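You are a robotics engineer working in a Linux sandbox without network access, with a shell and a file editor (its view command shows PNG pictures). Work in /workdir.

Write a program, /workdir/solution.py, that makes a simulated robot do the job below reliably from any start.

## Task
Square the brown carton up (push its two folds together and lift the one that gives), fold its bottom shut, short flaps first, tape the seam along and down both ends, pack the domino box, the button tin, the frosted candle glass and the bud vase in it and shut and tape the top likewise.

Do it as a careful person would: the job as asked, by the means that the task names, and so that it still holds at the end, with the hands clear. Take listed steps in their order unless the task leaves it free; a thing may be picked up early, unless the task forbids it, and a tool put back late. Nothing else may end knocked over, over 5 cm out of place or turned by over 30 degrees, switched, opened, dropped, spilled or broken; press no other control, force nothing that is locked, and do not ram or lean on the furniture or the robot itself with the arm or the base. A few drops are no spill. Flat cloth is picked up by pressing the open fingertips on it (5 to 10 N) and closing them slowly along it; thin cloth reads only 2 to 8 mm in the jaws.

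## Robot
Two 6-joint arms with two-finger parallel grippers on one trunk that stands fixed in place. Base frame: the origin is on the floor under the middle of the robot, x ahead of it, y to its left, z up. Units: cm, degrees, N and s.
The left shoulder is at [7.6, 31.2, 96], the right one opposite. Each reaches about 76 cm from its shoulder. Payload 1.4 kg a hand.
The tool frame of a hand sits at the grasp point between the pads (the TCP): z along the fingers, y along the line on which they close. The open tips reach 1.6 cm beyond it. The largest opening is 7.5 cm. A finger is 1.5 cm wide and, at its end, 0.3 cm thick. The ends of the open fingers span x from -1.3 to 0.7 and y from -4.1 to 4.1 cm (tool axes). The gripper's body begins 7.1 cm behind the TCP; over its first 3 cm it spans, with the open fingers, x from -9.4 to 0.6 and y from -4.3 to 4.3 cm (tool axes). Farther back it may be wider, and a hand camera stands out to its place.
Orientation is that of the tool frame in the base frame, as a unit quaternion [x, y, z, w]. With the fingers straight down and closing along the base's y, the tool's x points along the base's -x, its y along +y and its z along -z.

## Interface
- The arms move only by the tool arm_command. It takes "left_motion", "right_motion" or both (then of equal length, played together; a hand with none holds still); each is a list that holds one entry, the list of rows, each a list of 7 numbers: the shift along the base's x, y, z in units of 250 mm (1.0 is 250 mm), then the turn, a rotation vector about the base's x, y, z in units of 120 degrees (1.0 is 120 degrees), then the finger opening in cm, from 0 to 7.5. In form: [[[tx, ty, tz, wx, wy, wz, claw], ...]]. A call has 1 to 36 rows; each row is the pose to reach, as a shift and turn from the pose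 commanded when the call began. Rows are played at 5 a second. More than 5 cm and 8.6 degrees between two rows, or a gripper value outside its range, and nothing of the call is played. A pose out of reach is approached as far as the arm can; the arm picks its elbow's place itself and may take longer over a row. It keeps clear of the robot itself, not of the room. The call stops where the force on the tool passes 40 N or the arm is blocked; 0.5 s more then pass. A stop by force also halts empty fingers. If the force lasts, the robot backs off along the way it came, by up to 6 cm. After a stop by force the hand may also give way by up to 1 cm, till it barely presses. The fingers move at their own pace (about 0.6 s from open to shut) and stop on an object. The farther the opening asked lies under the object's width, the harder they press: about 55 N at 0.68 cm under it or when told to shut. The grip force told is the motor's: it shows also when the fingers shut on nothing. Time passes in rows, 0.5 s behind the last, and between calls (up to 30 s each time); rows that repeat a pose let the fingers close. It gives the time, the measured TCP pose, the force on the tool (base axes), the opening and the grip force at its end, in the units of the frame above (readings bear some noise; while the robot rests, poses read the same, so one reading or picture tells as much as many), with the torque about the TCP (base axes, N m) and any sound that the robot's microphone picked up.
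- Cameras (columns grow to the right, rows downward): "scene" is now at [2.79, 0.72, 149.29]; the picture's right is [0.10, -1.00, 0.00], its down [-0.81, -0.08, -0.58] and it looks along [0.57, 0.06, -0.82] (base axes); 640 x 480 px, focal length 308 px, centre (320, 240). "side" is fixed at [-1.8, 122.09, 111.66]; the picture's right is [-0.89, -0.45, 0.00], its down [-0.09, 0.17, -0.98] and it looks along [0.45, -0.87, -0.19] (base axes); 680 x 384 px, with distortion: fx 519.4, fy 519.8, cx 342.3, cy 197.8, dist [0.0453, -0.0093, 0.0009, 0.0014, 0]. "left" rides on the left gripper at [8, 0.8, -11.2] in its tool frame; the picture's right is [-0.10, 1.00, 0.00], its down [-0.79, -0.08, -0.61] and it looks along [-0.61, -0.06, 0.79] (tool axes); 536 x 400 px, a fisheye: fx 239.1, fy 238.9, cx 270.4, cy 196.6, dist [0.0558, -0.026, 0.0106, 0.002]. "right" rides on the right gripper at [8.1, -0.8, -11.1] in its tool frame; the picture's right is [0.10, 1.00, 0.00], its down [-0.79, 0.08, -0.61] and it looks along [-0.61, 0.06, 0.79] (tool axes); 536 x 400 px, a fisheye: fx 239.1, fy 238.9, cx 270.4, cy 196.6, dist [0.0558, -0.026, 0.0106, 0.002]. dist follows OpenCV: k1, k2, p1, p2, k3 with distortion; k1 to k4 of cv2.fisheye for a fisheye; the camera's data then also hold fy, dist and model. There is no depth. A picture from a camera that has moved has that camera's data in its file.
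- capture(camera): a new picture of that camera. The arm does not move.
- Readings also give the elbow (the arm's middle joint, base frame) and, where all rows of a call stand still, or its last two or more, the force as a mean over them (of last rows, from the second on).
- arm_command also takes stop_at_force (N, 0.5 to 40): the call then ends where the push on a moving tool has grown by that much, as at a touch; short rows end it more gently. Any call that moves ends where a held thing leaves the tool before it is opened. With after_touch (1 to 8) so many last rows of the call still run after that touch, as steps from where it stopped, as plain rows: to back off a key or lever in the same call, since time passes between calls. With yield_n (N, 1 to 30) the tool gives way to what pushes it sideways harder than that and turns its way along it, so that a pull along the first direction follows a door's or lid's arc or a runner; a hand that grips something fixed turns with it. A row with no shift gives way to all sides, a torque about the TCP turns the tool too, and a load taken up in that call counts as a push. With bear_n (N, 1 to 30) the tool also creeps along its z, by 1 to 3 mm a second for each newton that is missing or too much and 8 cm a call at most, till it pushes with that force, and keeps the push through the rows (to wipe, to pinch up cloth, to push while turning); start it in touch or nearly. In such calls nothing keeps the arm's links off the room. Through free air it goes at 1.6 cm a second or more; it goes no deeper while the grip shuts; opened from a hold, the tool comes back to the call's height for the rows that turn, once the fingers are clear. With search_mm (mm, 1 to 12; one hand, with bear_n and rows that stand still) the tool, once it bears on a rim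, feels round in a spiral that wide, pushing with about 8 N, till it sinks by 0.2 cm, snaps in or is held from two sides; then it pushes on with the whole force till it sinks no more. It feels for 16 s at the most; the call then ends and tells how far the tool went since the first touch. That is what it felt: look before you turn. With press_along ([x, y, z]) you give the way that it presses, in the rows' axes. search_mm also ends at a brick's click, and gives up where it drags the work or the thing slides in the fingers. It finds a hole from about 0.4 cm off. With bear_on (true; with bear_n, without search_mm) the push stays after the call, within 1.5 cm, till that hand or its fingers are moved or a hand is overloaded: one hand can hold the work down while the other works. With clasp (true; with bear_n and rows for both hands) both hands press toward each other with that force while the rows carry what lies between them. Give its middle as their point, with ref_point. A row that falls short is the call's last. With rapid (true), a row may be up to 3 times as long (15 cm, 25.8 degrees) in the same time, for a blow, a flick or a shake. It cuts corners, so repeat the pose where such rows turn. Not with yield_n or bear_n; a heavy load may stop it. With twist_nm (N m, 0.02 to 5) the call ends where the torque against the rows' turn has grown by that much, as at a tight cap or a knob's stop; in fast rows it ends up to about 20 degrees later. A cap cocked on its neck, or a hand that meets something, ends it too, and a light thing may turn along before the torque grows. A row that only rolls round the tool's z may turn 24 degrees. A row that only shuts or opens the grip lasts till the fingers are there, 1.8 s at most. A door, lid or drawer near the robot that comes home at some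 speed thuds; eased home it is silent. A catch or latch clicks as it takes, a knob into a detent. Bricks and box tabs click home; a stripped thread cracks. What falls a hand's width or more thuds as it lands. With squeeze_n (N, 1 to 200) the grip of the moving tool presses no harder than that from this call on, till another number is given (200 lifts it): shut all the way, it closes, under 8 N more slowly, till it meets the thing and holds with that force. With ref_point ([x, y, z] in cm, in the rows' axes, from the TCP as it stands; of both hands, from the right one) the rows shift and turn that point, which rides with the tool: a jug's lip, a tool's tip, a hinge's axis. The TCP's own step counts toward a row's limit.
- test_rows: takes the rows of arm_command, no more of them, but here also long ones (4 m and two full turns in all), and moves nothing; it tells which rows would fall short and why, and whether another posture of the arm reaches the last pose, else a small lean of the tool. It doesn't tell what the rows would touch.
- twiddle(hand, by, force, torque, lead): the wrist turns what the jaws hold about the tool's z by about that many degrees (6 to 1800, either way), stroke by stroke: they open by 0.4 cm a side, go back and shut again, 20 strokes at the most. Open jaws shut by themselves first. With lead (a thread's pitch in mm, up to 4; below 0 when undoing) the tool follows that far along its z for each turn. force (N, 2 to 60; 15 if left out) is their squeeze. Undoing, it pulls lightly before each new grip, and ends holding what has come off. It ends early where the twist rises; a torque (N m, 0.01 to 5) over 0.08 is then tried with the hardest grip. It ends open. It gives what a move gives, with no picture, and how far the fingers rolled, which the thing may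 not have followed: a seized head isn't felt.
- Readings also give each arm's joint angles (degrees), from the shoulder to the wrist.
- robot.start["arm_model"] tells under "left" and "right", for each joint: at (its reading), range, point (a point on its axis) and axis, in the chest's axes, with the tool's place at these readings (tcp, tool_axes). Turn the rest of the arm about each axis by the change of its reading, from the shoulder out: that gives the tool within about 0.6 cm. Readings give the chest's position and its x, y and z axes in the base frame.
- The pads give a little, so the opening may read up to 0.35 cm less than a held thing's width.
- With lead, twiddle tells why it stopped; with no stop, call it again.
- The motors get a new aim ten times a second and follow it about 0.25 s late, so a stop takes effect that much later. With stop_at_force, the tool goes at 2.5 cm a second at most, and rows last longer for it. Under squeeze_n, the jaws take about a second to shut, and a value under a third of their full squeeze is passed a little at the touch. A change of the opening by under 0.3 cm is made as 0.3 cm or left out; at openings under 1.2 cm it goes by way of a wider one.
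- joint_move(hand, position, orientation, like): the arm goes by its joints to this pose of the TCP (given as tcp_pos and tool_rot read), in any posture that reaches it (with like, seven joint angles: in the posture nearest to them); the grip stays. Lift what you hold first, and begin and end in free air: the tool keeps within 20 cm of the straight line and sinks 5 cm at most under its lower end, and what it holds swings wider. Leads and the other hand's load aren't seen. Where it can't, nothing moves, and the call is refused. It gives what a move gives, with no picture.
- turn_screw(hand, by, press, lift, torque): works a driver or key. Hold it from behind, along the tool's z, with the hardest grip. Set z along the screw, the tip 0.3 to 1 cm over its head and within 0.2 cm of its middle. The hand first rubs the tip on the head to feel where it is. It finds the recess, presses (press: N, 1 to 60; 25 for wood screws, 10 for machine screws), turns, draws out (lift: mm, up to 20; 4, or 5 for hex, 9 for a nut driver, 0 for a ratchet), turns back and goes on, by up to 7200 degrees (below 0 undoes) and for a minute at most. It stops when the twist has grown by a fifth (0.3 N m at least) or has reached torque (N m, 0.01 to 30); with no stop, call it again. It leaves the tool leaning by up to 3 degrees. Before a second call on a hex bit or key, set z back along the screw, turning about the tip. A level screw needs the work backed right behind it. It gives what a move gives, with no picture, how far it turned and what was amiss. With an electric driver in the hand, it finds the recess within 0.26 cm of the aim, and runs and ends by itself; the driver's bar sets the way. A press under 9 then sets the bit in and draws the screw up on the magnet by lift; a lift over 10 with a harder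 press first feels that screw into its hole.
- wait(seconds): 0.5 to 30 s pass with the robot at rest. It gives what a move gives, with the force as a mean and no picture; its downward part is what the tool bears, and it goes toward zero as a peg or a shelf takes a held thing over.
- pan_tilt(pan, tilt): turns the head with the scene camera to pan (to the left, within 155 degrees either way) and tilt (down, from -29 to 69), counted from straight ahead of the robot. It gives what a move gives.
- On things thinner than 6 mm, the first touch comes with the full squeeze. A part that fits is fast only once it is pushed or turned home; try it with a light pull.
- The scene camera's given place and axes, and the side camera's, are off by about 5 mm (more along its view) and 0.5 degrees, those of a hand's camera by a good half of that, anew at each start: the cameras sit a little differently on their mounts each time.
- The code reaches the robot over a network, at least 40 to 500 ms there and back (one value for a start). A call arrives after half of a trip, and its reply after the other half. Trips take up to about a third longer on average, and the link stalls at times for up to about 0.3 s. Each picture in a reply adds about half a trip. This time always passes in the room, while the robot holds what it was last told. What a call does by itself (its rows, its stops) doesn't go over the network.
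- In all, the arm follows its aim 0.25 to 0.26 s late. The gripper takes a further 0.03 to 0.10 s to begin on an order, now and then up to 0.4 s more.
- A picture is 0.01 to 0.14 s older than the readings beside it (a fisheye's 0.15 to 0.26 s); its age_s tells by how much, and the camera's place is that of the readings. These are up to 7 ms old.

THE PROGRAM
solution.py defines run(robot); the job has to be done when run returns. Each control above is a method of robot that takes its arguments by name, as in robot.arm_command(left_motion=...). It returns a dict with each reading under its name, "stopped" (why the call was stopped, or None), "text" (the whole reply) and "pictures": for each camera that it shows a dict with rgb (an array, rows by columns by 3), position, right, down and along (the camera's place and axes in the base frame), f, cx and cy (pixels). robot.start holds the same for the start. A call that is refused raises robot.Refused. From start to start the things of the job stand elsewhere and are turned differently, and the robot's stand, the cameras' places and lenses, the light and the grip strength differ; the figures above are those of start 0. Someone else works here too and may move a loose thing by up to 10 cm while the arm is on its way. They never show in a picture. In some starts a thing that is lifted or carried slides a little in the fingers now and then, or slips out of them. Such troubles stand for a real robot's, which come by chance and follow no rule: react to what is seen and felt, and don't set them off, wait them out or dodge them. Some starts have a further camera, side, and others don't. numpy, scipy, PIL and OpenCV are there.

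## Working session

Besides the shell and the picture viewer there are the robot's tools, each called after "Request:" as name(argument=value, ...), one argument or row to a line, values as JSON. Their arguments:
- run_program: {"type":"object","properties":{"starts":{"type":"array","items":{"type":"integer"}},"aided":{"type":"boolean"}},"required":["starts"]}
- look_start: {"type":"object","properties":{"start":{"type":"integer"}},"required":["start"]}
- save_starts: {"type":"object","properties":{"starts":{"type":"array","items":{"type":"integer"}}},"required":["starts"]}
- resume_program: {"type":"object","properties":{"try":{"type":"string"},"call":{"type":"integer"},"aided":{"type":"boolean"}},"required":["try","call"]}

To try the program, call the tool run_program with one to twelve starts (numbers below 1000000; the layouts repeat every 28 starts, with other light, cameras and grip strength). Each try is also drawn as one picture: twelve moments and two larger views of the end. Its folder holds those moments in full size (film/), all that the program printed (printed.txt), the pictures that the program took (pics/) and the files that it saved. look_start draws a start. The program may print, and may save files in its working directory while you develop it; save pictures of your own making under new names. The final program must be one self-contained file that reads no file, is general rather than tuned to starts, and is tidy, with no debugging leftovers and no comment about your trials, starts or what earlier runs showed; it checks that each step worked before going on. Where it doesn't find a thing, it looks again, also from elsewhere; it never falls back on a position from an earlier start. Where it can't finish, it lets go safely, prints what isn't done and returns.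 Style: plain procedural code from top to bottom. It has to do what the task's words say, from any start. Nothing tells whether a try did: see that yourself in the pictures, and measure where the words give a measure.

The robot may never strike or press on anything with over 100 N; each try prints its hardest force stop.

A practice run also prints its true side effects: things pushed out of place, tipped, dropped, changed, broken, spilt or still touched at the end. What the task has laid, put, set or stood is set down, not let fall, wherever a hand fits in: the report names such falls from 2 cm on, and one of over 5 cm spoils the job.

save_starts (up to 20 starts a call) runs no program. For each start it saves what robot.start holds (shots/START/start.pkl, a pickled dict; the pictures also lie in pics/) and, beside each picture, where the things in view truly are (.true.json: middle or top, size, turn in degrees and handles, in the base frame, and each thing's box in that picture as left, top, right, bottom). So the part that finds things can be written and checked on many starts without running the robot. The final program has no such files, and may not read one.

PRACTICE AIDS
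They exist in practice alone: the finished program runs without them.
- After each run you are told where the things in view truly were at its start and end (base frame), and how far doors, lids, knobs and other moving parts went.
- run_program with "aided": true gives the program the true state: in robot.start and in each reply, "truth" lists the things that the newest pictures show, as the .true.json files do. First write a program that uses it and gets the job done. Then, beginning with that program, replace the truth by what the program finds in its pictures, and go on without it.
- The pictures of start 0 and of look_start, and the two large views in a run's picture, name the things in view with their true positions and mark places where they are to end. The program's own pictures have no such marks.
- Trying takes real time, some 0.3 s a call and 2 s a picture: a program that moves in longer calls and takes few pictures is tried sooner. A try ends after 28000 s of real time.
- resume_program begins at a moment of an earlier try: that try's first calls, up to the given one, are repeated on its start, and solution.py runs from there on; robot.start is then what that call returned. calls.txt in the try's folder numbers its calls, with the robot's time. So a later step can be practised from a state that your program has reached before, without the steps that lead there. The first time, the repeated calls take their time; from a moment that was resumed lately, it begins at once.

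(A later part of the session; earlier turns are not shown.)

```bash
cd /workdir && cat src/30_world.py src/32_vision.py
```

```text
# ---------------------------------------------------------------- what stands on the table

SIZE = {
    'domino box': (11.0, 5.0, 3.4), 'button tin': (8.5, 5.2, 3.4), 'frosted candle glass': (5.4, 5.4, 6.4),
    'bud vase': (4.8, 4.8, 7.2), 'tape gun': (30.7, 12.5, 5.8), 'tall shaker': (7.6, 3.9, 9.5),
    'short shaker': (6.0, 3.9, 5.5), 'leaflet': (1.0, 42.0, 29.7),
}
WORLD = {}      # for each thing that has been found: its middle and its turn
EDGES = {}      # the table's near, right and left edge
PACKED = []     # the things that are in the carton
PLACES = {}     # where the carton is to be for each kind of work
CARTON = {}     # how the carton was last seen
GUESSES = []    # how it may have become since

# How the carton's axes (across, along, toward the end being worked on) lie in each of its stances.
LYING = np.column_stack([Z, Y, -X])
STANDING = np.eye(3)
ON_END = np.column_stack([-Y, Z, -X])
FLAT = 88.7     # the shear of the flat carton


def block_of(name, place=None):
    """The middle, axes and half sizes of a block round a thing, where it stands or at another place."""
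    (middle, turn), size = place or WORLD[name], vec(*SIZE[name])
    axes = rot(Z, turn) @ rot(Y, 30 * (name == 'leaflet'))
    return vec(*middle[:2], TABLE) + axes[:, 2] * size[2] / 2, axes, size / 2


def side_wall():
    """The room's wall that runs along the table's right edge, as a block."""
    return vec(50, EDGES['right'] - 11.5, 100), np.eye(3), vec(80, 10, 100)


def is_round(name):
    return SIZE[name][0] == SIZE[name][1]


def inside_table(p):
    return np.min([p[0] - EDGES['near'], p[1] - EDGES['right'], EDGES['left'] - p[1]], axis=0)


# ---------------------------------------------------------------- seeing

# Redness and blueness against the table's green, the least and the most brightness, and the spread of the hue.
COLOURS = {
    'card': (0.415, -0.12, -2.0, 1.2, 0.05), 'red': (1.1, 0.0, -1.5, 1.0, 0.15), 'blue': (-0.1, 0.55, -1.5, 0.8, 0.2),
    'orange': (0.65, -0.52, -1.2, 0.8, 0.13), 'grey': (0.19, 0.17, -0.45, 1.0, 0.04), 'beige': (0.21, 0.07, -0.2, 0.7, 0.04),
    'white': (0.24, 0.12, 0.55, 2.0, 0.08),
}
GREEN = {}      # the table's colour in each camera
OFFSET = np.zeros(3)    # what is to be added to places seen by the scene camera to get the arms' places


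def project(pic, points):
    """The pixels at which a picture shows these points."""
    x, y, z = np.moveaxis((points - pic['position']) @ pic['axes'], -1, 0)
    if pic.get('model') == 'fisheye':
        r = np.hypot(x, y) + 1e-9
        a = np.minimum(np.arctan2(r, z), 1.6)
        scale = a * np.polyval([*pic['dist'][3::-1], 1], a * a) / r
    else:
        scale = 1 / np.maximum(z, 1e-3)
    return np.stack([pic['cx'] + pic['f'] * x * scale, pic['cy'] + pic['f'] * y * scale], -1)


def read_picture(camera, pic):
    """Adds to a picture each pixel's redness, blueness and brightness against the table's."""
    logs = np.log(cv2.GaussianBlur(pic['rgb'].astype(np.float32), (0, 0), 0.7) + 4)
    red, green, blue = np.moveaxis(logs, -1, 0)
    table = (red - green < -0.08) & (np.abs(blue - green + 0.15) < 0.2) & (green > 3.5)
    if table.sum() > 4000 or camera not in GREEN:
        GREEN[camera] = np.median(logs[table], axis=0) if table.any() else np.log(vec(76, 92, 79))
    red, green, blue = np.moveaxis(logs - GREEN[camera].astype(np.float32), -1, 0)
    return dict(pic, tints=np.dstack([red - green, blue - green, (red + green + blue) / 3, np.ones_like(red)]),
                cx=pic['cx'] - 0.5, cy=pic['cy'] - 0.5,
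                axes=np.column_stack([pic['right'], pic['down'], pic['along']]),
                position=vec(*pic['position']) + OFFSET * (camera == 'scene'))


def picture(camera):
    return read_picture(camera, call('capture', camera=camera)['pictures'][camera])


def likeness(tints, colour):
    """For each pixel: 1 where it has the colour, -1 where it shows the table, 0 where it shows something else."""
    u, v, dim, bright, spread = COLOURS[colour]
    redness, blueness, light, free = np.moveaxis(tints, -1, 0)
    part = (redness * u + blueness * v) / (u * u + v * v)
    astray = np.hypot(redness - np.clip(part, -0.3, 1.35) * u, blueness - np.clip(part, -0.3, 1.35) * v)
    fits = np.clip(2 - astray / np.maximum(spread * part, 0.06), 0, 1) * np.where(part < 0.5, light < 0.4, (light > dim) & (light < bright))
    return np.clip(4 * part - 2, -1, 1) * fits * free


def from_above(pic, image, level, step=1.0):
    """The image laid on a level over the table, with the place of each of its cells."""
    places = np.stack([*np.mgrid[14:100:step, -78:64:step], np.full(np.mgrid[14:100:step, -78:64:step][0].shape, level)], -1)
    pixels = project(pic, places).astype(np.float32)
    return cv2.remap(image.astype(np.float32), pixels[..., 0], pixels[..., 1], cv2.INTER_LINEAR), places


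def zoomed(pic, points, margin, size):
    """The part of a picture that shows these points and a margin around them, enlarged to a given size."""
    pixels = project(pic, np.vstack([points + margin * way for way in (X, -X, Y, -Y)]))
    low, high = np.maximum(pixels.min(0), -50), np.minimum(pixels.max(0), 700)
    scale = size / max((high - low).max(), 10)
    shape = np.maximum((high - low) * scale, 4).astype(int)
    tints = cv2.warpAffine(pic['tints'], np.column_stack([np.eye(2), -low]) * scale, tuple(shape.tolist()))
    return dict(pic, tints=tints, f=pic['f'] * scale, cx=(pic['cx'] - low[0]) * scale, cy=(pic['cy'] - low[1]) * scale)


def paint(pic, parts):
    """An image that holds in each pixel the number of the last of these convex parts that covers it."""
    labels = np.zeros(pic['tints'].shape[:2], np.uint8)
    for number, points in enumerate(parts, 1):
        hull = cv2.convexHull(np.clip(project(pic, points) * 16, -1e6, 1e6).astype(np.int32))
        cv2.fillConvexPoly(labels, hull, number, shift=4)
    return labels


def climb(worth, start, steps, rounds=4):
    """Changes numbers by ever smaller steps for as long as their worth grows."""
    best, value = np.array(start, float), worth(start)
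    for level in range(rounds):
        for _ in range(8):
            before = value
            for change in np.diag(steps)[np.nonzero(steps)] / 2 ** level:
                for trial in (best + change, best - change):
                    new = worth(trial)
                    if new > value:
                        best, value = trial, new
                        break
            if value == before:
                break
    return best, value


def brick(size, middle):
    return np.array(list(itertools.product((-0.5, 0.5), repeat=3))) * size + middle


def rounded(*rings, middle=(0, 0)):
    """Points on level rings (radius, height)."""
    return np.array([(middle[0] + r * cos(a), middle[1] + r * sin(a), z) for r, z in rings for a in range(0, 360, 20)])


def shape_of(name):
    """The coloured convex parts of a thing, as it stands on the table."""
    length, width, height = SIZE[name]
    if name == 'tape gun':
        return [('red', brick((12.6, 2.0, 3.6), (-9.0, -1.75, 2.9))), ('orange', rounded((5.3, 0.6), (5.3, 5.4), middle=(3.5, 0.8))),
                ('red', rounded((3.4, 5.6), middle=(3.5, 0.8)))]
    if name == 'bud vase':
        return [('orange', rounded((1.7, 0), (2.4, 1.5), (2.4, 3.0), (1.3, 5.0))), ('orange', rounded((1.2, 5.0), (1.4, 7.1)))]
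    if name == 'frosted candle glass':
        return [('grey', rounded((2.2, 0.6), (2.75, 6.6)))]
    if name == 'leaflet':
        return [('white', brick((0, width, height), (0, 0, height / 2)) @ rot(Y, 30).T)]
    if 'shaker' in name:
        return [('beige', np.vstack([rounded((1.6, 0.3), (2.2, height - 0.4), middle=(end * (length / 2 - 1.7), 0)) for end in (1, -1)]))]
    return [('red' if name == 'domino box' else 'blue', brick(SIZE[name], (0, 0, height / 2)))]


def placed(shape, x, y, turn):
    return [points @ rot(Z, turn).T + vec(x, y, TABLE) for _, points in shape]


def parts_of(name):
    return placed(shape_of(name), *WORLD[name][0][:2], WORLD[name][1]) if name in WORLD else []


def spill(like, inside):
    """How much of a colour shows just outside an outline."""
    rim = ndimage.binary_dilation(inside, iterations=8) & ~ndimage.binary_dilation(inside, iterations=3)
    return np.maximum(like, 0)[rim].sum() / max(rim.sum(), 1)


def fit_thing(pic, name, place, reach=4.0):
    """Fits a thing's outline near a place. Gives how well it shows there (1 at best), and its place."""
    shape = shape_of(name)
    start = vec(*place[0][:2], place[1])
    view = zoomed(pic, np.vstack(placed(shape, *start)), reach, 150)
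    maps = [likeness(view['tints'], colour) for colour, _ in shape]

    def worth(numbers):
        labels = paint(view, placed(shape, *numbers))
        return sum(like[labels == number].sum() for number, like in enumerate(maps, 1))
    steps = vec(1.6, 1.6, 0 if is_round(name) else 12)
    best, value = climb(worth, start, steps, 5)
    inside = paint(view, placed(shape, *best)) > 0
    area = max(view['tints'][inside, 3].sum(), 0.6 * inside.sum(), 200)
    return value / area - spill(np.max(maps, axis=0), inside), (best[:2], best[2])


def find_thing(pic, name):
    """Tries the likeliest spots on the table for a thing. Gives how well it shows at the best one, and its place."""
    colour, points = shape_of(name)[name == 'tape gun']
    middle = points.mean(0)
    like, places = from_above(pic, likeness(pic['tints'], colour), TABLE + middle[2])
    blur = min(SIZE[name][1] / 3, 8)
    blobs = ndimage.gaussian_filter(np.maximum(like, 0), blur) - ndimage.gaussian_filter(np.maximum(like, 0), 2 * blur)
    peaks = (blobs == ndimage.maximum_filter(blobs, 5)) & (inside_table(np.moveaxis(places, -1, 0)) > -1)
    turns = [0] if is_round(name) or name == 'leaflet' else range(0, 360 if name == 'tape gun' else 180, 45)
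    found = [fit_thing(pic, name, WORLD[name])] if name in WORLD else []
    if not found or found[0][0] < 0.65:
        for spot in places[peaks][np.argsort(-blobs[peaks])[:3]]:
            found += [fit_thing(pic, name, (spot - rot(Z, turn) @ middle, turn), reach=6) for turn in turns]
    return max(found, key=lambda one: one[0], default=(0, None))


def claim(pic, parts):
    """Marks the pixels of something that has been found, so that they count for nothing else."""
    pic['tints'][ndimage.binary_dilation(paint(pic, parts) > 0), 3] = 0


def find_edges(pic):
    green, places = from_above(pic, np.hypot(pic['tints'][..., 0], pic['tints'][..., 1]) < 0.1, TABLE, 0.5)
    top = places[ndimage.binary_opening(green > 0.5, iterations=2)]
    if len(top) < 4000:
        raise Trouble('the table is not to be seen')
    EDGES.update(near=np.percentile(top[:, 0], 0.3), right=np.percentile(top[:, 1], 0.2), left=np.percentile(top[:, 1], 99.8))


def carton_panels(numbers):
    """The corners of the carton's walls and flaps, and its middle, for x, y, turn, shear and four flap angles."""
    x, y, turn, shear, *flaps = numbers
    across, along = 7.67 * vec(cos(shear), sin(shear), 0), 11.17 * Y
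    panels = []
    for middle, half, height, angle in zip((across, -across, along, -along), (along, along, across, across), (5.1, 5.1, 4.7, 4.7), flaps):
        out = unit(np.cross(half, Z))
        out *= np.sign(out @ middle)
        middle, narrow = middle + 0.17 * out, half - 0.2 * unit(half)
        low, high = middle - height * Z, middle + height * Z
        rim = high + 7.5 * (cos(angle) * Z - sin(angle) * out)
        foot = low - 7.5 * (out if CARTON['shut'] else Z)
        panels += [(low - half, low + half, high + half, high - half), (high - narrow, high + narrow, rim + narrow, rim - narrow),
                   (low - narrow, low + narrow, foot + narrow, foot - narrow)]
    panels = np.array(panels) @ (rot(Z, turn) @ CARTON['stance']).T
    mid = vec(x, y, TABLE - panels[..., 2].min())
    return panels + mid, mid


def carton_numbers():
    return vec(*CARTON['mid'][:2], CARTON['turn'], CARTON['shear'], *CARTON['flaps'])


def fit_carton(pic, start):
    """Fits the carton's outline and the edges between its panels.

    Gives how much of the picture that explains, how well it shows (1 at best), and its numbers."""
    view = zoomed(pic, carton_panels(start)[0].reshape(-1, 3), 6, 260)
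    card, tape = likeness(view['tints'], 'card'), likeness(view['tints'], 'orange')
    like = np.where(tape > 0, np.maximum(tape, card), card)
    behind = paint(view, parts_of('leaflet')) > 0
    like[behind] -= np.maximum(likeness(view['tints'], 'white'), 0)[behind] + 0.2 * (like[behind] <= 0)
    weight, light = np.maximum(card, 0), np.clip(view['tints'][..., 2], -0.3, 0.7)
    layers = [(like - 6 * weight * light ** 2).ravel(), weight.ravel(), (weight * light).ravel()]

    def labels(numbers):
        panels = carton_panels(numbers)[0]
        middles = panels.mean(1)
        return paint(view, panels[np.argsort(middles[:, 2] - np.linalg.norm(middles - pic['position'], axis=1))])

    def worth(numbers):
        each = labels(numbers).ravel()
        gain, area, total = (np.bincount(each, layer, 13)[1:] for layer in layers)
        unlikely = 5 * np.abs((numbers - start)[3:]).sum() + 50 * np.maximum(numbers[4:] - 98, 0).sum()
        return gain.sum() + 6 * (total ** 2 / (area + 1e-3)).sum() - unlikely
    locked = abs(CARTON['shear']) > 80 or CARTON['shut'] or max(CARTON['flaps'][2:]) > 70
    best = climb(worth, start, vec(2, 2, 6, 0, 0, 0, 0, 0), 2)[0]
    best, value = climb(worth, best, vec(1, 1, 3, 0 if locked else 6, *[12 * CARTON['stance'][2, 2]] * 4), 5)
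    inside = labels(best) > 0
    shows = like[inside].sum() / max(np.abs(like[inside]).sum(), 0.7 * inside.sum(), 200) - 2 * spill(like * ~behind, inside)
    return value * (pic['f'] / view['f']) ** 2, shows, best


def keep_carton(numbers):
    panels, mid = carton_panels(numbers)
    CARTON.update(mid=mid, turn=numbers[2], shear=numbers[3], flaps=list(numbers[4:]))
    corners = (panels.reshape(-1, 3) - mid) @ rot(Z, numbers[2])
    WORLD['carton'] = (mid + rot(Z, numbers[2]) @ (corners.max(0) + corners.min(0)) / 2, numbers[2])
    SIZE['carton'] = tuple(np.ptp(corners, axis=0))
    return mid, rot(Z, numbers[2])


def expect(**changes):
    """Notes what the next step is to make of the carton."""
    GUESSES.append(dict(GUESSES[-1] if GUESSES else CARTON, **changes))


def see_carton():
    """Looks whether the carton is as it was or as expected, if need be farther around. Gives its middle and its axes."""
    pic, guesses, fits = picture('scene'), GUESSES + [dict(CARTON)], []
    for off in sorted(itertools.product((0, -7, 7), (0, -7, 7), (0, -25, 25)), key=np.count_nonzero):
        for guess in guesses:
            CARTON.update(guess)
            fits.append((*fit_carton(pic, carton_numbers() + vec(*off, 0, 0, 0, 0, 0)), guess))
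        _, shows, numbers, guess = max(fits, key=lambda fit: fit[0])
        if shows > 0.85:
            break
    if shows < 0.65:
        CARTON.update(guesses[-1])
        raise Trouble('the carton is not to be made out')
    CARTON.update(guess)
    GUESSES.clear()
    return keep_carton(numbers)


def find_flat(pic):
    """Finds the flat carton. Its bottom flaps are those that leave the short wall on the left in the upper layer."""
    like, places = from_above(pic, likeness(pic['tints'], 'card'), TABLE + 0.7, 0.5)
    patches = ndimage.label(ndimage.binary_opening(like > 0.3, iterations=3) & (inside_table(np.moveaxis(places, -1, 0)) > -2)
                            & (places[..., 0] < EDGES['near'] + 60))[0]
    if not patches.any():
        return False
    middle, size, turn = cv2.minAreaRect(places[patches == np.bincount(patches.ravel())[1:].argmax() + 1][:, :2].astype(np.float32))
    CARTON.update(stance=LYING, shut=False, shear=-FLAT, flaps=[0, 0, 0, 0])
    _, shows, best = fit_carton(pic, vec(*middle, wrap(turn + 90 * (size[0] > size[1]), 180), -FLAT, 0, 0, 0, 0))
    mid, A = keep_carton(best)
    spots = mid + 0.3 * Z + np.arange(-11, 11.1, 0.5)[:, None, None] * A[:, 0] + np.arange(-6, 6.01, 0.1)[:, None] * A[:, 1]
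    pixels = project(pic, spots).astype(np.float32)
    light = cv2.remap(pic['tints'][..., 2], pixels[..., 0], pixels[..., 1], cv2.INTER_LINEAR).mean(0)
    groove = (light[:-14] + light[14:]) / 2 - light[7:-7]
    if groove[:40].max() > groove[-40:].max():
        keep_carton(best + vec(0, 0, wrap(best[2] + 180) - best[2], 0, 0, 0, 0, 0))
    print('flat', shows, groove[:40].max() * 100, groove[-40:].max() * 100)
    if shows < 0.7:
        CARTON.clear()
    return bool(CARTON)


def look():
    """Finds all that stands on the table. Gives the names of the things that show well."""
    pic, shown = picture('scene'), []
    if not PLACES or not EDGES:
        find_edges(pic)
    for name in ('leaflet', 'carton', 'tape gun', 'tall shaker', 'short shaker', 'bud vase', 'button tin', 'domino box', 'frosted candle glass'):
        if name == 'carton':
            if CARTON or find_flat(pic):
                claim(pic, carton_panels(carton_numbers())[0])
                shown.append(name)
        elif name not in PACKED:
            shows, place = find_thing(pic, name)
            if shows > (0.33 if name in ('leaflet', 'domino box') else 0.45):
                WORLD[name] = (place[0], 0 if is_round(name) else place[1])
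                claim(pic, parts_of(name))
                shown.append(name)
    return shown


def look_for(*names):
    """Looks till these things show well, also with the head turned and the hands drawn farther back."""
    for pan, out in ((0, 0), (15, 7), (-15, 7)):
        if out:
            move(**{hand: (vec(30 - out, 42 * SIDE[hand], 108), leaning(X, 10), AIM[hand][2]) for hand in SIDE})
            call('pan_tilt', pan=pan, tilt=55)
        missing = set(names) - set(look())
        if out:
            call('pan_tilt', pan=0, tilt=55)
        if not missing:
            return
    raise Trouble('not found: ' + ', '.join(missing))


def finger_astray(pic, hand):
    """How far the scene camera sees the tip of a hand's nearer finger from where the arm's readings put it."""
    p, R = pose(hand)
    side, half = -np.sign(R[0, 1]), opening(hand) / 2
    edge = ((0.6, 0.8, 0.3), (-0.8, 0.8, 0.3), (-2.3, -0.8, 0.75), (-7.0, -5.6, 2.0), (0.6, -5.6, 2.0))
    finger = p + np.array([(x, side * (half + y), z) for x, z, thick in edge for y in (0, thick)]) @ R.T
    window = p + R @ vec(0, side * half, 0.8) + rounded((2.4, 0))
    view = zoomed(pic, window, 3, 200)
    redness, blueness, light, _ = np.moveaxis(view['tints'], -1, 0)
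    dim = np.min([(-0.17 - light) * 6, (blueness + 0.06) * 25, (redness - 0.07) * 25], axis=0)
    grey = np.clip(np.maximum((blueness - 0.08) * 15, dim), -1, 1)

    def worth(off):
        near, inside = (paint(view, [part + vec(*off, 0)]) > 0 for part in (window, finger))
        return (grey[near & inside].sum() - np.maximum(grey, 0)[near & ~inside].sum()) / max((near & inside).sum(), 50)
    return max((climb(worth, start, vec(0.5, 0.5)) for start in itertools.product((-1.2, 0, 1.2), (-1, 0, 1))), key=lambda found: found[1])


def calibrate():
    """Shows the scene camera both hands' fingertips, to learn how far off it sees things."""
    middle = vec(*PLACES['folding'], TABLE + 13)
    ways = {hand: tips_at(hand, middle + 8 * SIDE[hand] * Y, leaning(-SIDE[hand] * Y, 42), 5) for hand in SIDE}
    move(**{hand: swing(hand, (ways[hand][0] + 9 * Z, *ways[hand][1:])) + [ways[hand]] for hand in SIDE})
    pic = picture('scene')
    found = [off for off, shows in (finger_astray(pic, hand) for hand in SIDE) if shows > 0.5]
    print('calibrate', *[finger_astray(pic, hand) for hand in SIDE])
    OFFSET[:2] -= np.sum(found, axis=0) / (len(found) + 0.3)
    move(**{hand: shifted(hand, 9 * Z) for hand in SIDE})
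    rest('left', 'right')
```

```bash
cd /workdir && cat src/35_hands.py src/40_carton.py src/42_turn.py
```

```text
# ---------------------------------------------------------------- taking things and setting them down

# For each thing: the hands that can pack it; its grip for that (height, way beyond its middle, lean); its place in the carton.
THINGS = {
    'domino box': dict(hands=('left', 'right'), height=2.6, beyond=4.2, lean=24, place=(3.5, -0.3)),
    'button tin': dict(hands=('left', 'right'), height=2.6, beyond=3.2, lean=20, place=(-3.4, -0.3)),
    'bud vase': dict(hands=('right',), height=6.8, beyond=0.0, lean=48, place=(3.0, 9.1)),
    'frosted candle glass': dict(hands=('right',), height=4.6, beyond=0.0, lean=45, place=(-3.0, 7.6)),
}
# The width that the fingers read, their squeeze, the weight, and how far ahead of the thing's middle that bears.
HANDLING = {
    'domino box': (4.85, 30, 1.8, 0), 'button tin': (5.05, 30, 1.0, 0), 'bud vase': (2.55, 30, 1.0, 0),
    'frosted candle glass': (5.25, 30, 1.0, 0), 'tape gun': (2.1, 200, 5.5, 3),
}
CARRY = 101.0
TRIED = {}      # where each thing lay when a hand last went for it


def hover(hand, p, R, width):
    """A pose at carrying height over p, drawn in toward the shoulder as far as the arm's reach asks."""
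    p = vec(*p[:2], max(CARRY, p[2]))
    inward = unit(vec(6, 30 * SIDE[hand], p[2]) - p)
    for _ in range(20):
        if joints_for(hand, p, R)[0][2] > 40:
            break
        p = p + inward
    return p, reachable(hand, p, R), width


def rise(hand, width):
    """Lifts the hand straight up, and on to carrying height."""
    p, R, _ = AIM[hand]
    move(**{hand: (p + 3 * Z, R, width)}, speed=8)
    move(**{hand: [(p + 9 * Z, reachable(hand, p + 9 * Z, R), width), hover(hand, p + 9 * Z, R, width)]}, speed=15)


def seen_aside(hand, name):
    """How far the hand's camera sees a thing to the side of its place; None if it is not there."""
    pic = picture(hand)
    claim(pic, parts_of('leaflet'))
    shows, (middle, turn) = fit_thing(pic, name, WORLD[name], reach=5)
    across = unit(pose(hand)[1][:2, 1])
    off = middle - WORLD[name][0][:2]
    print('hand sees', name, shows * 10, off, turn - WORLD[name][1])
    if shows > 0.25 and abs(off @ across) < 2.8 and np.linalg.norm(off) < 4 and abs(turn - WORLD[name][1]) < 15:
        return vec(*across, 0) * (off @ across)
    return None


def take(hand, name, p, R):
    """Takes hold of a thing. The hand's camera has to see it there, unless it has lain there since the last try."""
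    (middle, turn), (width, squeeze, weight, ahead) = WORLD[name], HANDLING[name]
    before, TRIED[name] = TRIED.get(name, vec(0, 0)), middle[:2]
    over = vec(*p[:2], TABLE + SIZE[name][2] + 3)
    move(**{hand: swing(hand, hover(hand, p, R, 7.5)) + [(over + 2 * Z, R, 7.5), (over, R, 7.5)]})
    aside = seen_aside(hand, name)
    if aside is None and np.linalg.norm(before - middle[:2]) > 1:
        raise Trouble(f'the {name} is not where it was')
    aside = 0 * Z if aside is None else 0.6 * aside
    move(**{hand: [(over + aside - Z, R, 7.5), (p + aside, R, 7.5)]}, speed=6)
    grip(hand, 0, squeeze)
    print('width', name, opening(hand) * 10); tell(name)
    if abs(opening(hand) - width) > 0.7:
        raise Trouble(f'the {name} was missed')
    TAKEN[hand] = (p + aside, R)
    LOAD[hand] = (weight, R.T @ (vec(*middle[:2], p[2]) + ahead * rot(Z, turn) @ X - p))


def let_go(hand, width):
    """Takes the push off a thing that has been set down, and opens the fingers."""
    p, R, _ = AIM[hand]
    LOAD[hand] = EMPTY
    move(**{hand: (vec(*p[:2], max(p[2], pose(hand)[0][2] - 0.3)), R, 0)})
    grip(hand, width)


def lower(hand, p, R):
    """Lowers the thing in the hand the last bit, lets go when the table bears it, and rises."""
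    move(**{hand: (p + 4 * Z, R, 0)}, speed=10, turn=30)
    move(**{hand: (p - 0.2 * Z, R, 0)}, speed=4)
    let_go(hand, 7.5)
    rise(hand, 7.5)


def set_down(hand, p, R):
    move(**{hand: swing(hand, hover(hand, p, R, 0)) + [(p + 9 * Z, reachable(hand, p + 9 * Z, R), 0)]}, speed=15, turn=35)
    lower(hand, p, R)


def withdraw():
    """After a mishap: backs both hands off, puts back what one of them still carries, and takes them out to the sides."""
    ways = {}
    for hand in SIDE:
        LOAD[hand] = LOAD[hand] if opening(hand) > 1.2 else EMPTY
        (p, R), empty = pose(hand), LOAD[hand] is EMPTY
        width, back = min(opening(hand) + 2.2, 7.5) * empty, p + 2 * Z - 2.5 * R[:, 2]
        top = hover(hand, vec(*back[:2], 104 if empty else min(p[2] + 14, 116)), R, width)
        ways[hand] = [(p, R, AIM[hand][2])] + [(p, R, width)] * 4 + [(back, R, width), (vec(*back[:2], (back[2] + top[0][2]) / 2), R, width), top]
    move(**ways, speed=10)
    for hand in SIDE:
        if LOAD[hand] is not EMPTY:
            set_down(hand, *TAKEN[hand])
    rest('left', 'right')


# ---------------------------------------------------------------- making up the carton

def drag(middle, to, spin):
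    """Presses on the flat carton with both hands and slides it over the table. A hand that trails pulls harder."""
    def spot(hand, f):
        return middle + f * (to - middle) + rot(Z, (f - 0.5) * spin) @ Y * 10 * SIDE[hand] + Z

    def hand_at(hand, f, up=0.0, push=0 * Z):
        outward = spot(hand, f) - vec(6, 30 * SIDE[hand], TABLE + 1)
        return tips_at(hand, spot(hand, f) + up * Z, leaning(unit(outward), 8), 0, push)
    move(**{hand: swing(hand, hand_at(hand, 0, 16)) for hand in SIDE})
    move(**{hand: hand_at(hand, 0, 2.5) for hand in SIDE})
    move(**{hand: hand_at(hand, 0, 0, -6 * Z) for hand in SIDE}, speed=4)
    landed = {hand: fingertips(hand) - spot(hand, 0) for hand in SIDE}
    pull = {hand: capped(spot(hand, 1) - spot(hand, 0), 3) for hand in SIDE}
    for f in (0.25, 0.5, 0.75, 1, 1, 1):
        move(**{hand: hand_at(hand, f, 0, pull[hand] - 6.5 * Z) for hand in SIDE}, speed=7)
        for hand in SIDE:
            pull[hand] = capped(pull[hand] + vec(0.9, 0.9, 0) * (spot(hand, f) + landed[hand] - fingertips(hand)), 6)
    move(**{hand: [hand_at(hand, 1, 0, -4 * Z), hand_at(hand, 1, 2), hand_at(hand, 1, 16)] for hand in SIDE}, speed=15)


def square_up(middle, A, widths):
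    """Pushes the two folds together and lifts the right one, which gives.

    The lower finger of each hand rests on the table, so the opening sets the height at which the upper one meets
    its fold."""
    along = A[:, 1]
    R = {hand: A @ rot(X, -28 * SIDE[hand]) @ DOWN for hand in SIDE}
    width = dict(zip(SIDE, widths))

    def before(hand, up):
        return tips_at(hand, middle + SIDE[hand] * (20.5 + 0.44 * width[hand]) * along + up * Z, R[hand], width[hand])

    def pushing(hand, p, push):
        return (*loaded(hand, p, R[hand], push), width[hand])

    def arc(angle):
        return right + 15 * (along * (1 - cos(angle)) + Z * sin(angle))

    def squeeze(*steps):
        move(left=[pushing('left', left, -force * along - 5 * Z) for angle, force in steps],
             right=[pushing('right', arc(angle), force * unit(left - arc(angle))) for angle, force in steps], speed=7)
        angles()
    move(**{hand: swing(hand, before(hand, 17)) for hand in SIDE})
    move(**{hand: before(hand, 2.4) for hand in SIDE})
    move(**{hand: before(hand, -0.4) for hand in SIDE}, speed=3)
    left, right = (pose(hand)[0] for hand in SIDE)
    move(left=pushing('left', left, -along - 5 * Z),
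         right=[pushing('right', right + far * along, 2.5 * along - 3 * Z) for far in (0, 4.2)], speed=4)
    left, right = (vec(*pose(hand)[0][:2], p[2]) for hand, p in zip(SIDE, (left, right)))
    squeeze((0, 12), (3, 22), (10, 22), (16, 16), (24, 13))
    squeeze((32, 11), (44, 9), (56, 7), (70, 6), (84, 5))
    squeeze((70, 2), (55, 1), (42, 0))
    move(right=[shifted('right', 4 * Z - 3 * along), shifted('right', 9 * Z - 4 * along)],
         left=[before('left', 2), before('left', 17)], speed=12)


def pinch(hand, force):
    """Shuts the fingers on one layer of card."""
    width = grip(hand, 0, force); angles()
    if not 0.12 < width < 0.55:
        raise Trouble('a flap was missed')


def flap_grip(root, A, slope, lean=54):
    """The right hand's pose on the flap that points to the robot from root and rises by slope."""
    d = A @ rot(Y, slope) @ X
    return root - 5.0 * d, frame(d * cos(lean) + A[:, 1] * sin(lean), d)


def stand_up(root, A, end):
    """Pinches the upper bottom flap of the lying carton and stands it bottom up. The hand keeps its hold.

    The wrist cannot come level with the flap, so the hand rises while it shuts and the carton tilts into its grip."""
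    B, R = A @ rot(Y, 42), flap_grip(root, A, 42)[1]

    def under(ahead, up, width):
        return root + A @ vec(ahead - 7.5, 0, up) + B @ vec(2.8, 0, width / 2), R, width
    move(right=swing('right', under(-6, 9, 7.5)))
    move(right=[under(-5.5, 0.7, 7.5), under(0.3, 0.3, 7.5), under(0.3, 0.5, 4.4)], speed=7); angles()
    move(right=[under(1.5, 3.5, 3.2), under(2.7, 6.5, 2.2), under(4, 9.5, 0), under(5, 12.5, 0)], speed=8, squeeze_n=200); angles()
    pinch('right', 200)
    move(right=[(*flap_grip(vec(*root[:2], TABLE + 22), A, 65), 0), (*flap_grip(end + vec(-5, 0, 5), np.eye(3), 90), 0),
                (*flap_grip(end + vec(-1, 0, 3), np.eye(3), 95), 0)], speed=8, turn=30); angles()
    move(right=[(*flap_grip(end + by, np.eye(3), slope), 0) for by, slope in ((vec(-1, 0, 1), 97), (-0.3 * Z, 95))], speed=4); angles()


# ---------------------------------------------------------------- folding flaps

def hinge(mid, A, side):
    """The middle of an upper flap's crease, and the way out from it."""
    return mid + A @ (side * vec(7.67, 11.17, 0)) + Z * (5.1 if side[0] else 4.7), A @ side


def astride(hand, root, out, toward, lean, width, up=5.0, roll=0.0, push=(0, 0, 0)):
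    """The pose with a finger on either side of a standing flap, rolled inward about its crease."""
    Q = rot(np.cross(out, Z), roll)
    return tips_at(hand, root + up * Q[:, 2], Q @ leaning(toward, lean), width, push)


def facing(hand, root, out, inward, up, lean, sideways=0.0, down=0.0, width=4.0):
    """The pose of a hand that comes from outside a wall, with its fingertips so far inward and up from the crease."""
    return tips_at(hand, root - inward * out + up * Z, leaning(-out, lean), width, -sideways * out - down * Z)


def on_flap(hand, root, out, angle, lean, force, width=4.0):
    """The pose with the fingertips on a flap that is folded in by angle, pushing square to it."""
    c, s, slope = cos(angle), sin(angle), max(angle, 24)
    return facing(hand, root, out, 5.7 * s - 0.5 * c, 5.7 * c + 0.5 * s, lean, force * cos(slope), force * sin(slope), width)


def push_flap(hand, root, out, angle, goal, leans, backing):
    """Pushes a flap on from an angle to the goal: harder where it holds back, farther out where the fingertips slip.

    The hand's lean goes from the first of the leans to the second; backing gives the other hand's pose for a force and its slope."""
    force, slip = 3.0, 0.0
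    for _ in range(24):
        ahead = angle + 12
        aim = root + slip * (Z * cos(angle) - out * sin(angle))
        move(**{hand: on_flap(hand, aim, out, ahead, np.interp(ahead, (42, 80), leans), force),
                OTHER[hand]: backing(force, max(ahead, 24))}, speed=6); angles()
        tip = fingertips(hand) - root
        angle, lever = bearing((tip[2], -tip @ out)) + 5, np.hypot(tip[2], tip @ out)
        force, slip = max(2.0, force + 0.13 * (ahead - angle)), np.clip(slip + 0.5 * (5.4 - lever), 0, 2)
        print('    push', angle, force, lever, slip)
        if force > 15 or lever < 2.5:
            break
        if angle > goal:
            return
    raise Trouble('a flap is stuck')


def take_far_flap(root, A, end):
    """Pinches the far flap of the carton that stands bottom up, and slides it into place. The hand keeps its hold."""
    p, R = flap_grip(root, A, 90)
    ajar = p + 1.5 * A[:, 0]
    move(right=swing('right', (ajar + 8 * Z, R, 7.5)))
    move(right=[(ajar, R, 7.5), (p, R, 3)], speed=7)
    pinch('right', 200)
    move(right=(*flap_grip(end, np.eye(3), 95), 0), speed=6, turn=25)


def bend_walls(mid, shear):
    """With the right hand still on the far flap: takes the near one, and bends the walls over so that they stay open.

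    The left hand goes in at the flap's middle, where the tube is wide, and opens it as it slides toward the corner."""
    def holds(shear, force=0.0, width=0.0, along=6.0, lean=42, up=4.5):
        across, push = 7.67 * rot(Z, shear) @ X, force * rot(Z, shear) @ Y
        return dict(left=astride('left', mid - across + vec(0, along, 5.1), -X, -Y, lean, width, up, push=-push),
                    right=(*loaded('right', *flap_grip(mid + across + 4.9 * Z, np.eye(3), 96), push), 0))

    def go(*steps, **how):
        move(**{hand: [holds(*step)[hand] for step in steps] for hand in SIDE}, **how); angles()
    move(left=swing('left', holds(shear, 0, 7.5, -0.5, 25, 11)['left']))
    go((shear, 0, 7.5, -0.5, 25), speed=8)
    go((max(shear, -48), 0, 2.6, 0, 25), (-32, 0, 1.6, 4, 36), (-28, 0, 1.6), speed=6)
    pinch('left', 200)
    go((-25, 2), (-10, 3), (10, 4), (28, 5), (45, 5), speed=5)
    go((30, 2), (15, 0), (0, 0), speed=5)
    grip('left', 5)
    move(left=holds(0, 0, 5, up=12)['left'], speed=10); angles()


def fold_first(mid, angle):
    """With the right hand still on the far flap: sets the walls square, and folds the left flap, which keeps them so.

    The flap is first rolled in between the long ones in a pinch. Then it is pushed near the held corner, where the
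    push does not shear the tube. If it jams, the right hand rocks the tube to and fro through its square shape."""
    sway = itertools.cycle((1, -1))

    def anchor(slope, push=0.0):
        return (*loaded('right', *flap_grip(mid + vec(7.67, 0, 4.9), np.eye(3), slope), push * Y), 0)
    root, out = hinge(mid, np.eye(3), Y)
    flap = ('left', root + 0.5 * X, out, X, 46)
    ajar = ('left', root + 0.5 * X + (1 - 3.75 * sin(angle)) * out, out, X, 46, 7.5)
    move(left=swing('left', astride(*ajar, up=12)), right=anchor(100))
    move(left=astride(*ajar), speed=10)
    move(left=[astride(*flap, 4), astride(*flap, 2)], speed=4)
    pinch('left', 40)
    move(left=[astride(*flap, 0, roll=roll) for roll in (13, 26, 38, 50)], speed=6, turn=25); angles()
    move(left=[astride(*flap, 0, roll=24), astride(*flap, 4, roll=22), astride(*flap, 4, up=12, roll=10)], speed=8); angles()
    corner = root + 4.2 * X
    move(left=[facing('left', corner, out, -1, 11, 42), facing('left', corner, out, -1, 5.8, 42)], right=anchor(97))
    push_flap('left', corner, out, 8, 72, (43, 43), lambda force, _: anchor(97, 0.5 * force * next(sway) if force > 4.5 else 0))
    move(left=[on_flap('left', corner, out, 35, 42, 0), facing('left', corner, out, 1, 10, 40)], right=anchor(97), speed=10); angles()
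    crease_down(mid - 2 * X, np.eye(3), left=135)
    grip('right', 4)
    move(right=shifted('right', vec(0, -5, 6)), speed=12)


def fold(hand, mid, A, side, lean=42):
    """Pushes a flap over with one hand while the other, at this lean, backs the opposite wall.

    Till the crease has given, the hand is kept upright, so that its sloping side bears on the flap's rim."""
    other, (root, out), wall = OTHER[hand], hinge(mid, A, side), hinge(mid, A, -side)

    def backing(force, slope=0.0):
        return facing(other, *wall, -0.5, -1.2, lean, force * cos(slope), width=6)
    above, beside = facing(other, *wall, -4.5, 11, lean, width=6), facing(other, *wall, -3, -1.2, lean, width=6)
    move(**{hand: swing(hand, facing(hand, root, out, -6, 11, 25)), other: swing(other, above)})
    move(**{hand: facing(hand, root, out, -5.5, 5.6, 16), other: beside})
    move(**{hand: on_flap(hand, root, out, -20, 11, 0), other: backing(0.5)}, speed=6)
    push_flap(hand, root, out, -20, 68, (10, 37), backing)
    move(**{hand: on_flap(hand, root, out, 92, 38, 8), other: backing(0.5)}, speed=6); angles()
    move(**{hand: [on_flap(hand, root, out, 50, 45, 0), facing(hand, root, out, -2, 11, 45)], other: [beside, above]}, speed=12)
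    angles()


def crease_down(mid, A, **depths):
    """Each of the named hands bends the half folded short flap on its side so far down; bent far, it stays level."""
    flaps = {hand: (hand, *hinge(mid, A, SIDE[hand] * Y)) for hand in depths}
    down = ((35, 42, 0), (60, 40, 1), (80, 38, 3), (97, 36, 4), (115, 32, 4), (135, 26, 4))
    move(**{hand: swing(hand, facing(*flaps[hand], 1, 10, 40)) for hand in depths})
    move(**{hand: [on_flap(*flaps[hand], *step) for step in down if step[0] <= depths[hand]] for hand in depths}, speed=6); angles()
    for hand in depths:
        if depths[hand] > 135:
            move(**{hand: [on_flap(*flaps[hand], *step) for step in ((152, 15, 4), (depths[hand], 9, 4))]}, speed=6); angles()
            move(**{hand: [on_flap(*flaps[hand], *step) for step in ((152, 15, 1), (130, 27, 1))]}, speed=10)
    move(**{hand: [on_flap(*flaps[hand], *step, 0) for step in ((min(depths[hand] * 0.8, 110), 32), (75, 36), (40, 40))]
            + [facing(*flaps[hand], -4, 12, 40)] for hand in depths}, speed=12); angles()


def turn_carton(mid, A, to, B):
    """Pinches the near long flap with the left hand, and slides and turns the carton over the table."""
    def on_way(f, width, up=5.0):
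        Q = turned(f * rotvec(B @ A.T)) @ A
        root, out = hinge(mid + f * (to - mid), Q, -X)
        return astride('left', root + 4 * Q[:, 1], out, -Q[:, 1], 42, width, up)
    move(left=swing('left', on_way(0, 7, 11)))
    move(left=on_way(0, 7, 4), speed=8)
    pinch('left', 40)
    move(left=[on_way(f, 0, 4.2) for f in (0.25, 0.5, 0.75, 1)], speed=8, turn=25); angles()
    grip('left', 5); angles()
    move(left=on_way(1, 5, 12), speed=10)


def catch_short(mid, A):
    """Keeps the left flap down with one hand, and rolls the far flap in over it with the other."""
    short, (root, out) = ('left', *hinge(mid, A, Y)), hinge(mid, A, X)
    flap = ('right', root - 7.5 * A[:, 1], out, A[:, 1], 62)
    move(left=swing('left', facing(*short, 1, 10, 45)), right=swing('right', astride(*flap, 7, 11)))
    move(left=[on_flap(*short, *step) for step in ((45, 48, 0), (75, 46, 1), (88, 45, 2))], right=astride(*flap, 7, 4.5), speed=7); angles()
    pinch('right', 200)
    for roll in (20, 40, 55, 64):
        move(right=astride(*flap, 0, 4.5, roll, push=-3 * Z - 2 * out), speed=6, turn=25); angles()
    move(right=[astride(*flap, 0, 4.5, 36), astride(*flap, 3, 4.5, 34), astride(*flap, 3, 12, 25)], speed=8); angles()
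    move(left=[on_flap(*short, 60, 45, 0), facing(*short, -3, 11, 45)], speed=10); angles()


# ---------------------------------------------------------------- turning the carton over

def on_corner(hand, at, Q, pitch, gap, push):
    """The pose with the outer pad on a long wall, so far from the point at; the other finger is before the end wall."""
    s = SIDE[hand]
    B = Q @ rot(Y, pitch) @ rot(Z, -42 * s)
    R = frame(B[:, 0], -B[:, 2])
    tip = at + s * gap * Q[:, 1]
    p = tip - 1.6 * B[:, 0] - 3.0 * s * B[:, 1]
    return (*loaded(hand, p, R, push * (0.1 * Z - s * Q[:, 1]), R.T @ (tip - p)), 6.0)


def steer(mid, A, to, B):
    """Takes the long walls of the folded carton between the hands' outer pads, and slides and turns it over the table."""
    def at(hand, f, up, gap, push):
        Q = turned(f * rotvec(B @ A.T)) @ A @ rot(Z, -90)
        return on_corner(hand, mid + f * (to - mid) + up * Z, Q, 70, gap, push)

    def go(*steps, **how):
        move(**{hand: [at(hand, *step) for step in steps] for hand in SIDE}, **how); body()
    move(**{hand: swing(hand, at(hand, 0, 15, 11, 0)) + [at(hand, 0, 7, 10.5, 0)] for hand in SIDE})
    go((0, 3.2, 10, 0), (0, 3.2, 7.9, 0), (0, 3.2, 7.9, 4), speed=5)
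    go(*[(f, 3.2, 7.9, 4) for f in (0.25, 0.5, 0.75, 1, 1)], speed=6, turn=20)
    go((1, 3.2, 7.9, 0), (1, 3.6, 10, 0), (1, 15, 11, 0), speed=10)


def tip_over(mid, A, to):
    """Lifts the near end of the bottom-up carton between both hands, and stands the carton on its far end."""
    Q = A @ rot(Z, -90)
    ahead = Q[:, 0]

    def go(*steps, **how):
        move(**{hand: [on_corner(hand, at, Q, *step) for at, *step in steps] for hand in SIDE}, **how)
    start, end = mid - 7.3 * ahead + 0.5 * Z, vec(*to[:2], TABLE + 18.7)
    move(**{hand: swing(hand, on_corner(hand, start - 3 * ahead + 12 * Z, Q, 45, 11, 0)) for hand in SIDE})
    go((start - 2.5 * ahead + 4 * Z, 25, 10, 0), speed=10)
    go((start - 2.3 * ahead + 0.5 * Z, 16, 9.7, 0), speed=6)
    go(*[(start + 0.5 * ahead, 14, gap, push) for gap, push in ((9, 0), (7.9, 0), (7.9, 4))], speed=4); body()
    for f, up in ((0.1, 4), (0.3, 7), (0.5, 8), (0.75, 6), (1, 2.5)):
        go((start + f * (end - start) + up * Z, 14 + 76 * f, 7.9, 4.5), speed=8, turn=25); body()
    go((end - 0.5 * Z, 90, 7.9, 4), speed=4); body()
    go((end, 90, 7.9, 0), (end + Z, 90, 10, 0), (end + 9 * Z, 70, 14, 0), speed=6); body()


def set_upright(root, A, to):
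    """Pinches the upper short flap of the carton that stands on its end, and sets the carton on its bottom."""
    p, R = flap_grip(root, A, 8, 35)
    back = p - 7 * R[:, 2]
    move(right=swing('right', (back + 6 * Z, R, 7.5)))
    move(right=[(back + 0.5 * Z, R, 7.5), (p + 0.5 * Z, R, 7.5)], speed=8); body()
    pinch('right', 30); body()
    B, half = rot(Z, -90), rot(Z, (bearing(A[:, 0]) - 90) / 2)
    end = vec(*to[:2], TABLE + 10.05) + 11.17 * B[:, 0]
    steps = ((root + 5 * Z, A, 20), ((root + end) / 2 + 10 * Z, half, 60), (end + 6 * Z, B, 95))
    for step in steps:
        move(right=(*flap_grip(*step, 35), 0), speed=8, turn=30); body()
    move(right=(*flap_grip(end - 0.4 * Z, B, 92, 35), 0), speed=4); body()
    grip('right', 4)
    move(right=shifted('right', 8 * Z), speed=10); body()
```

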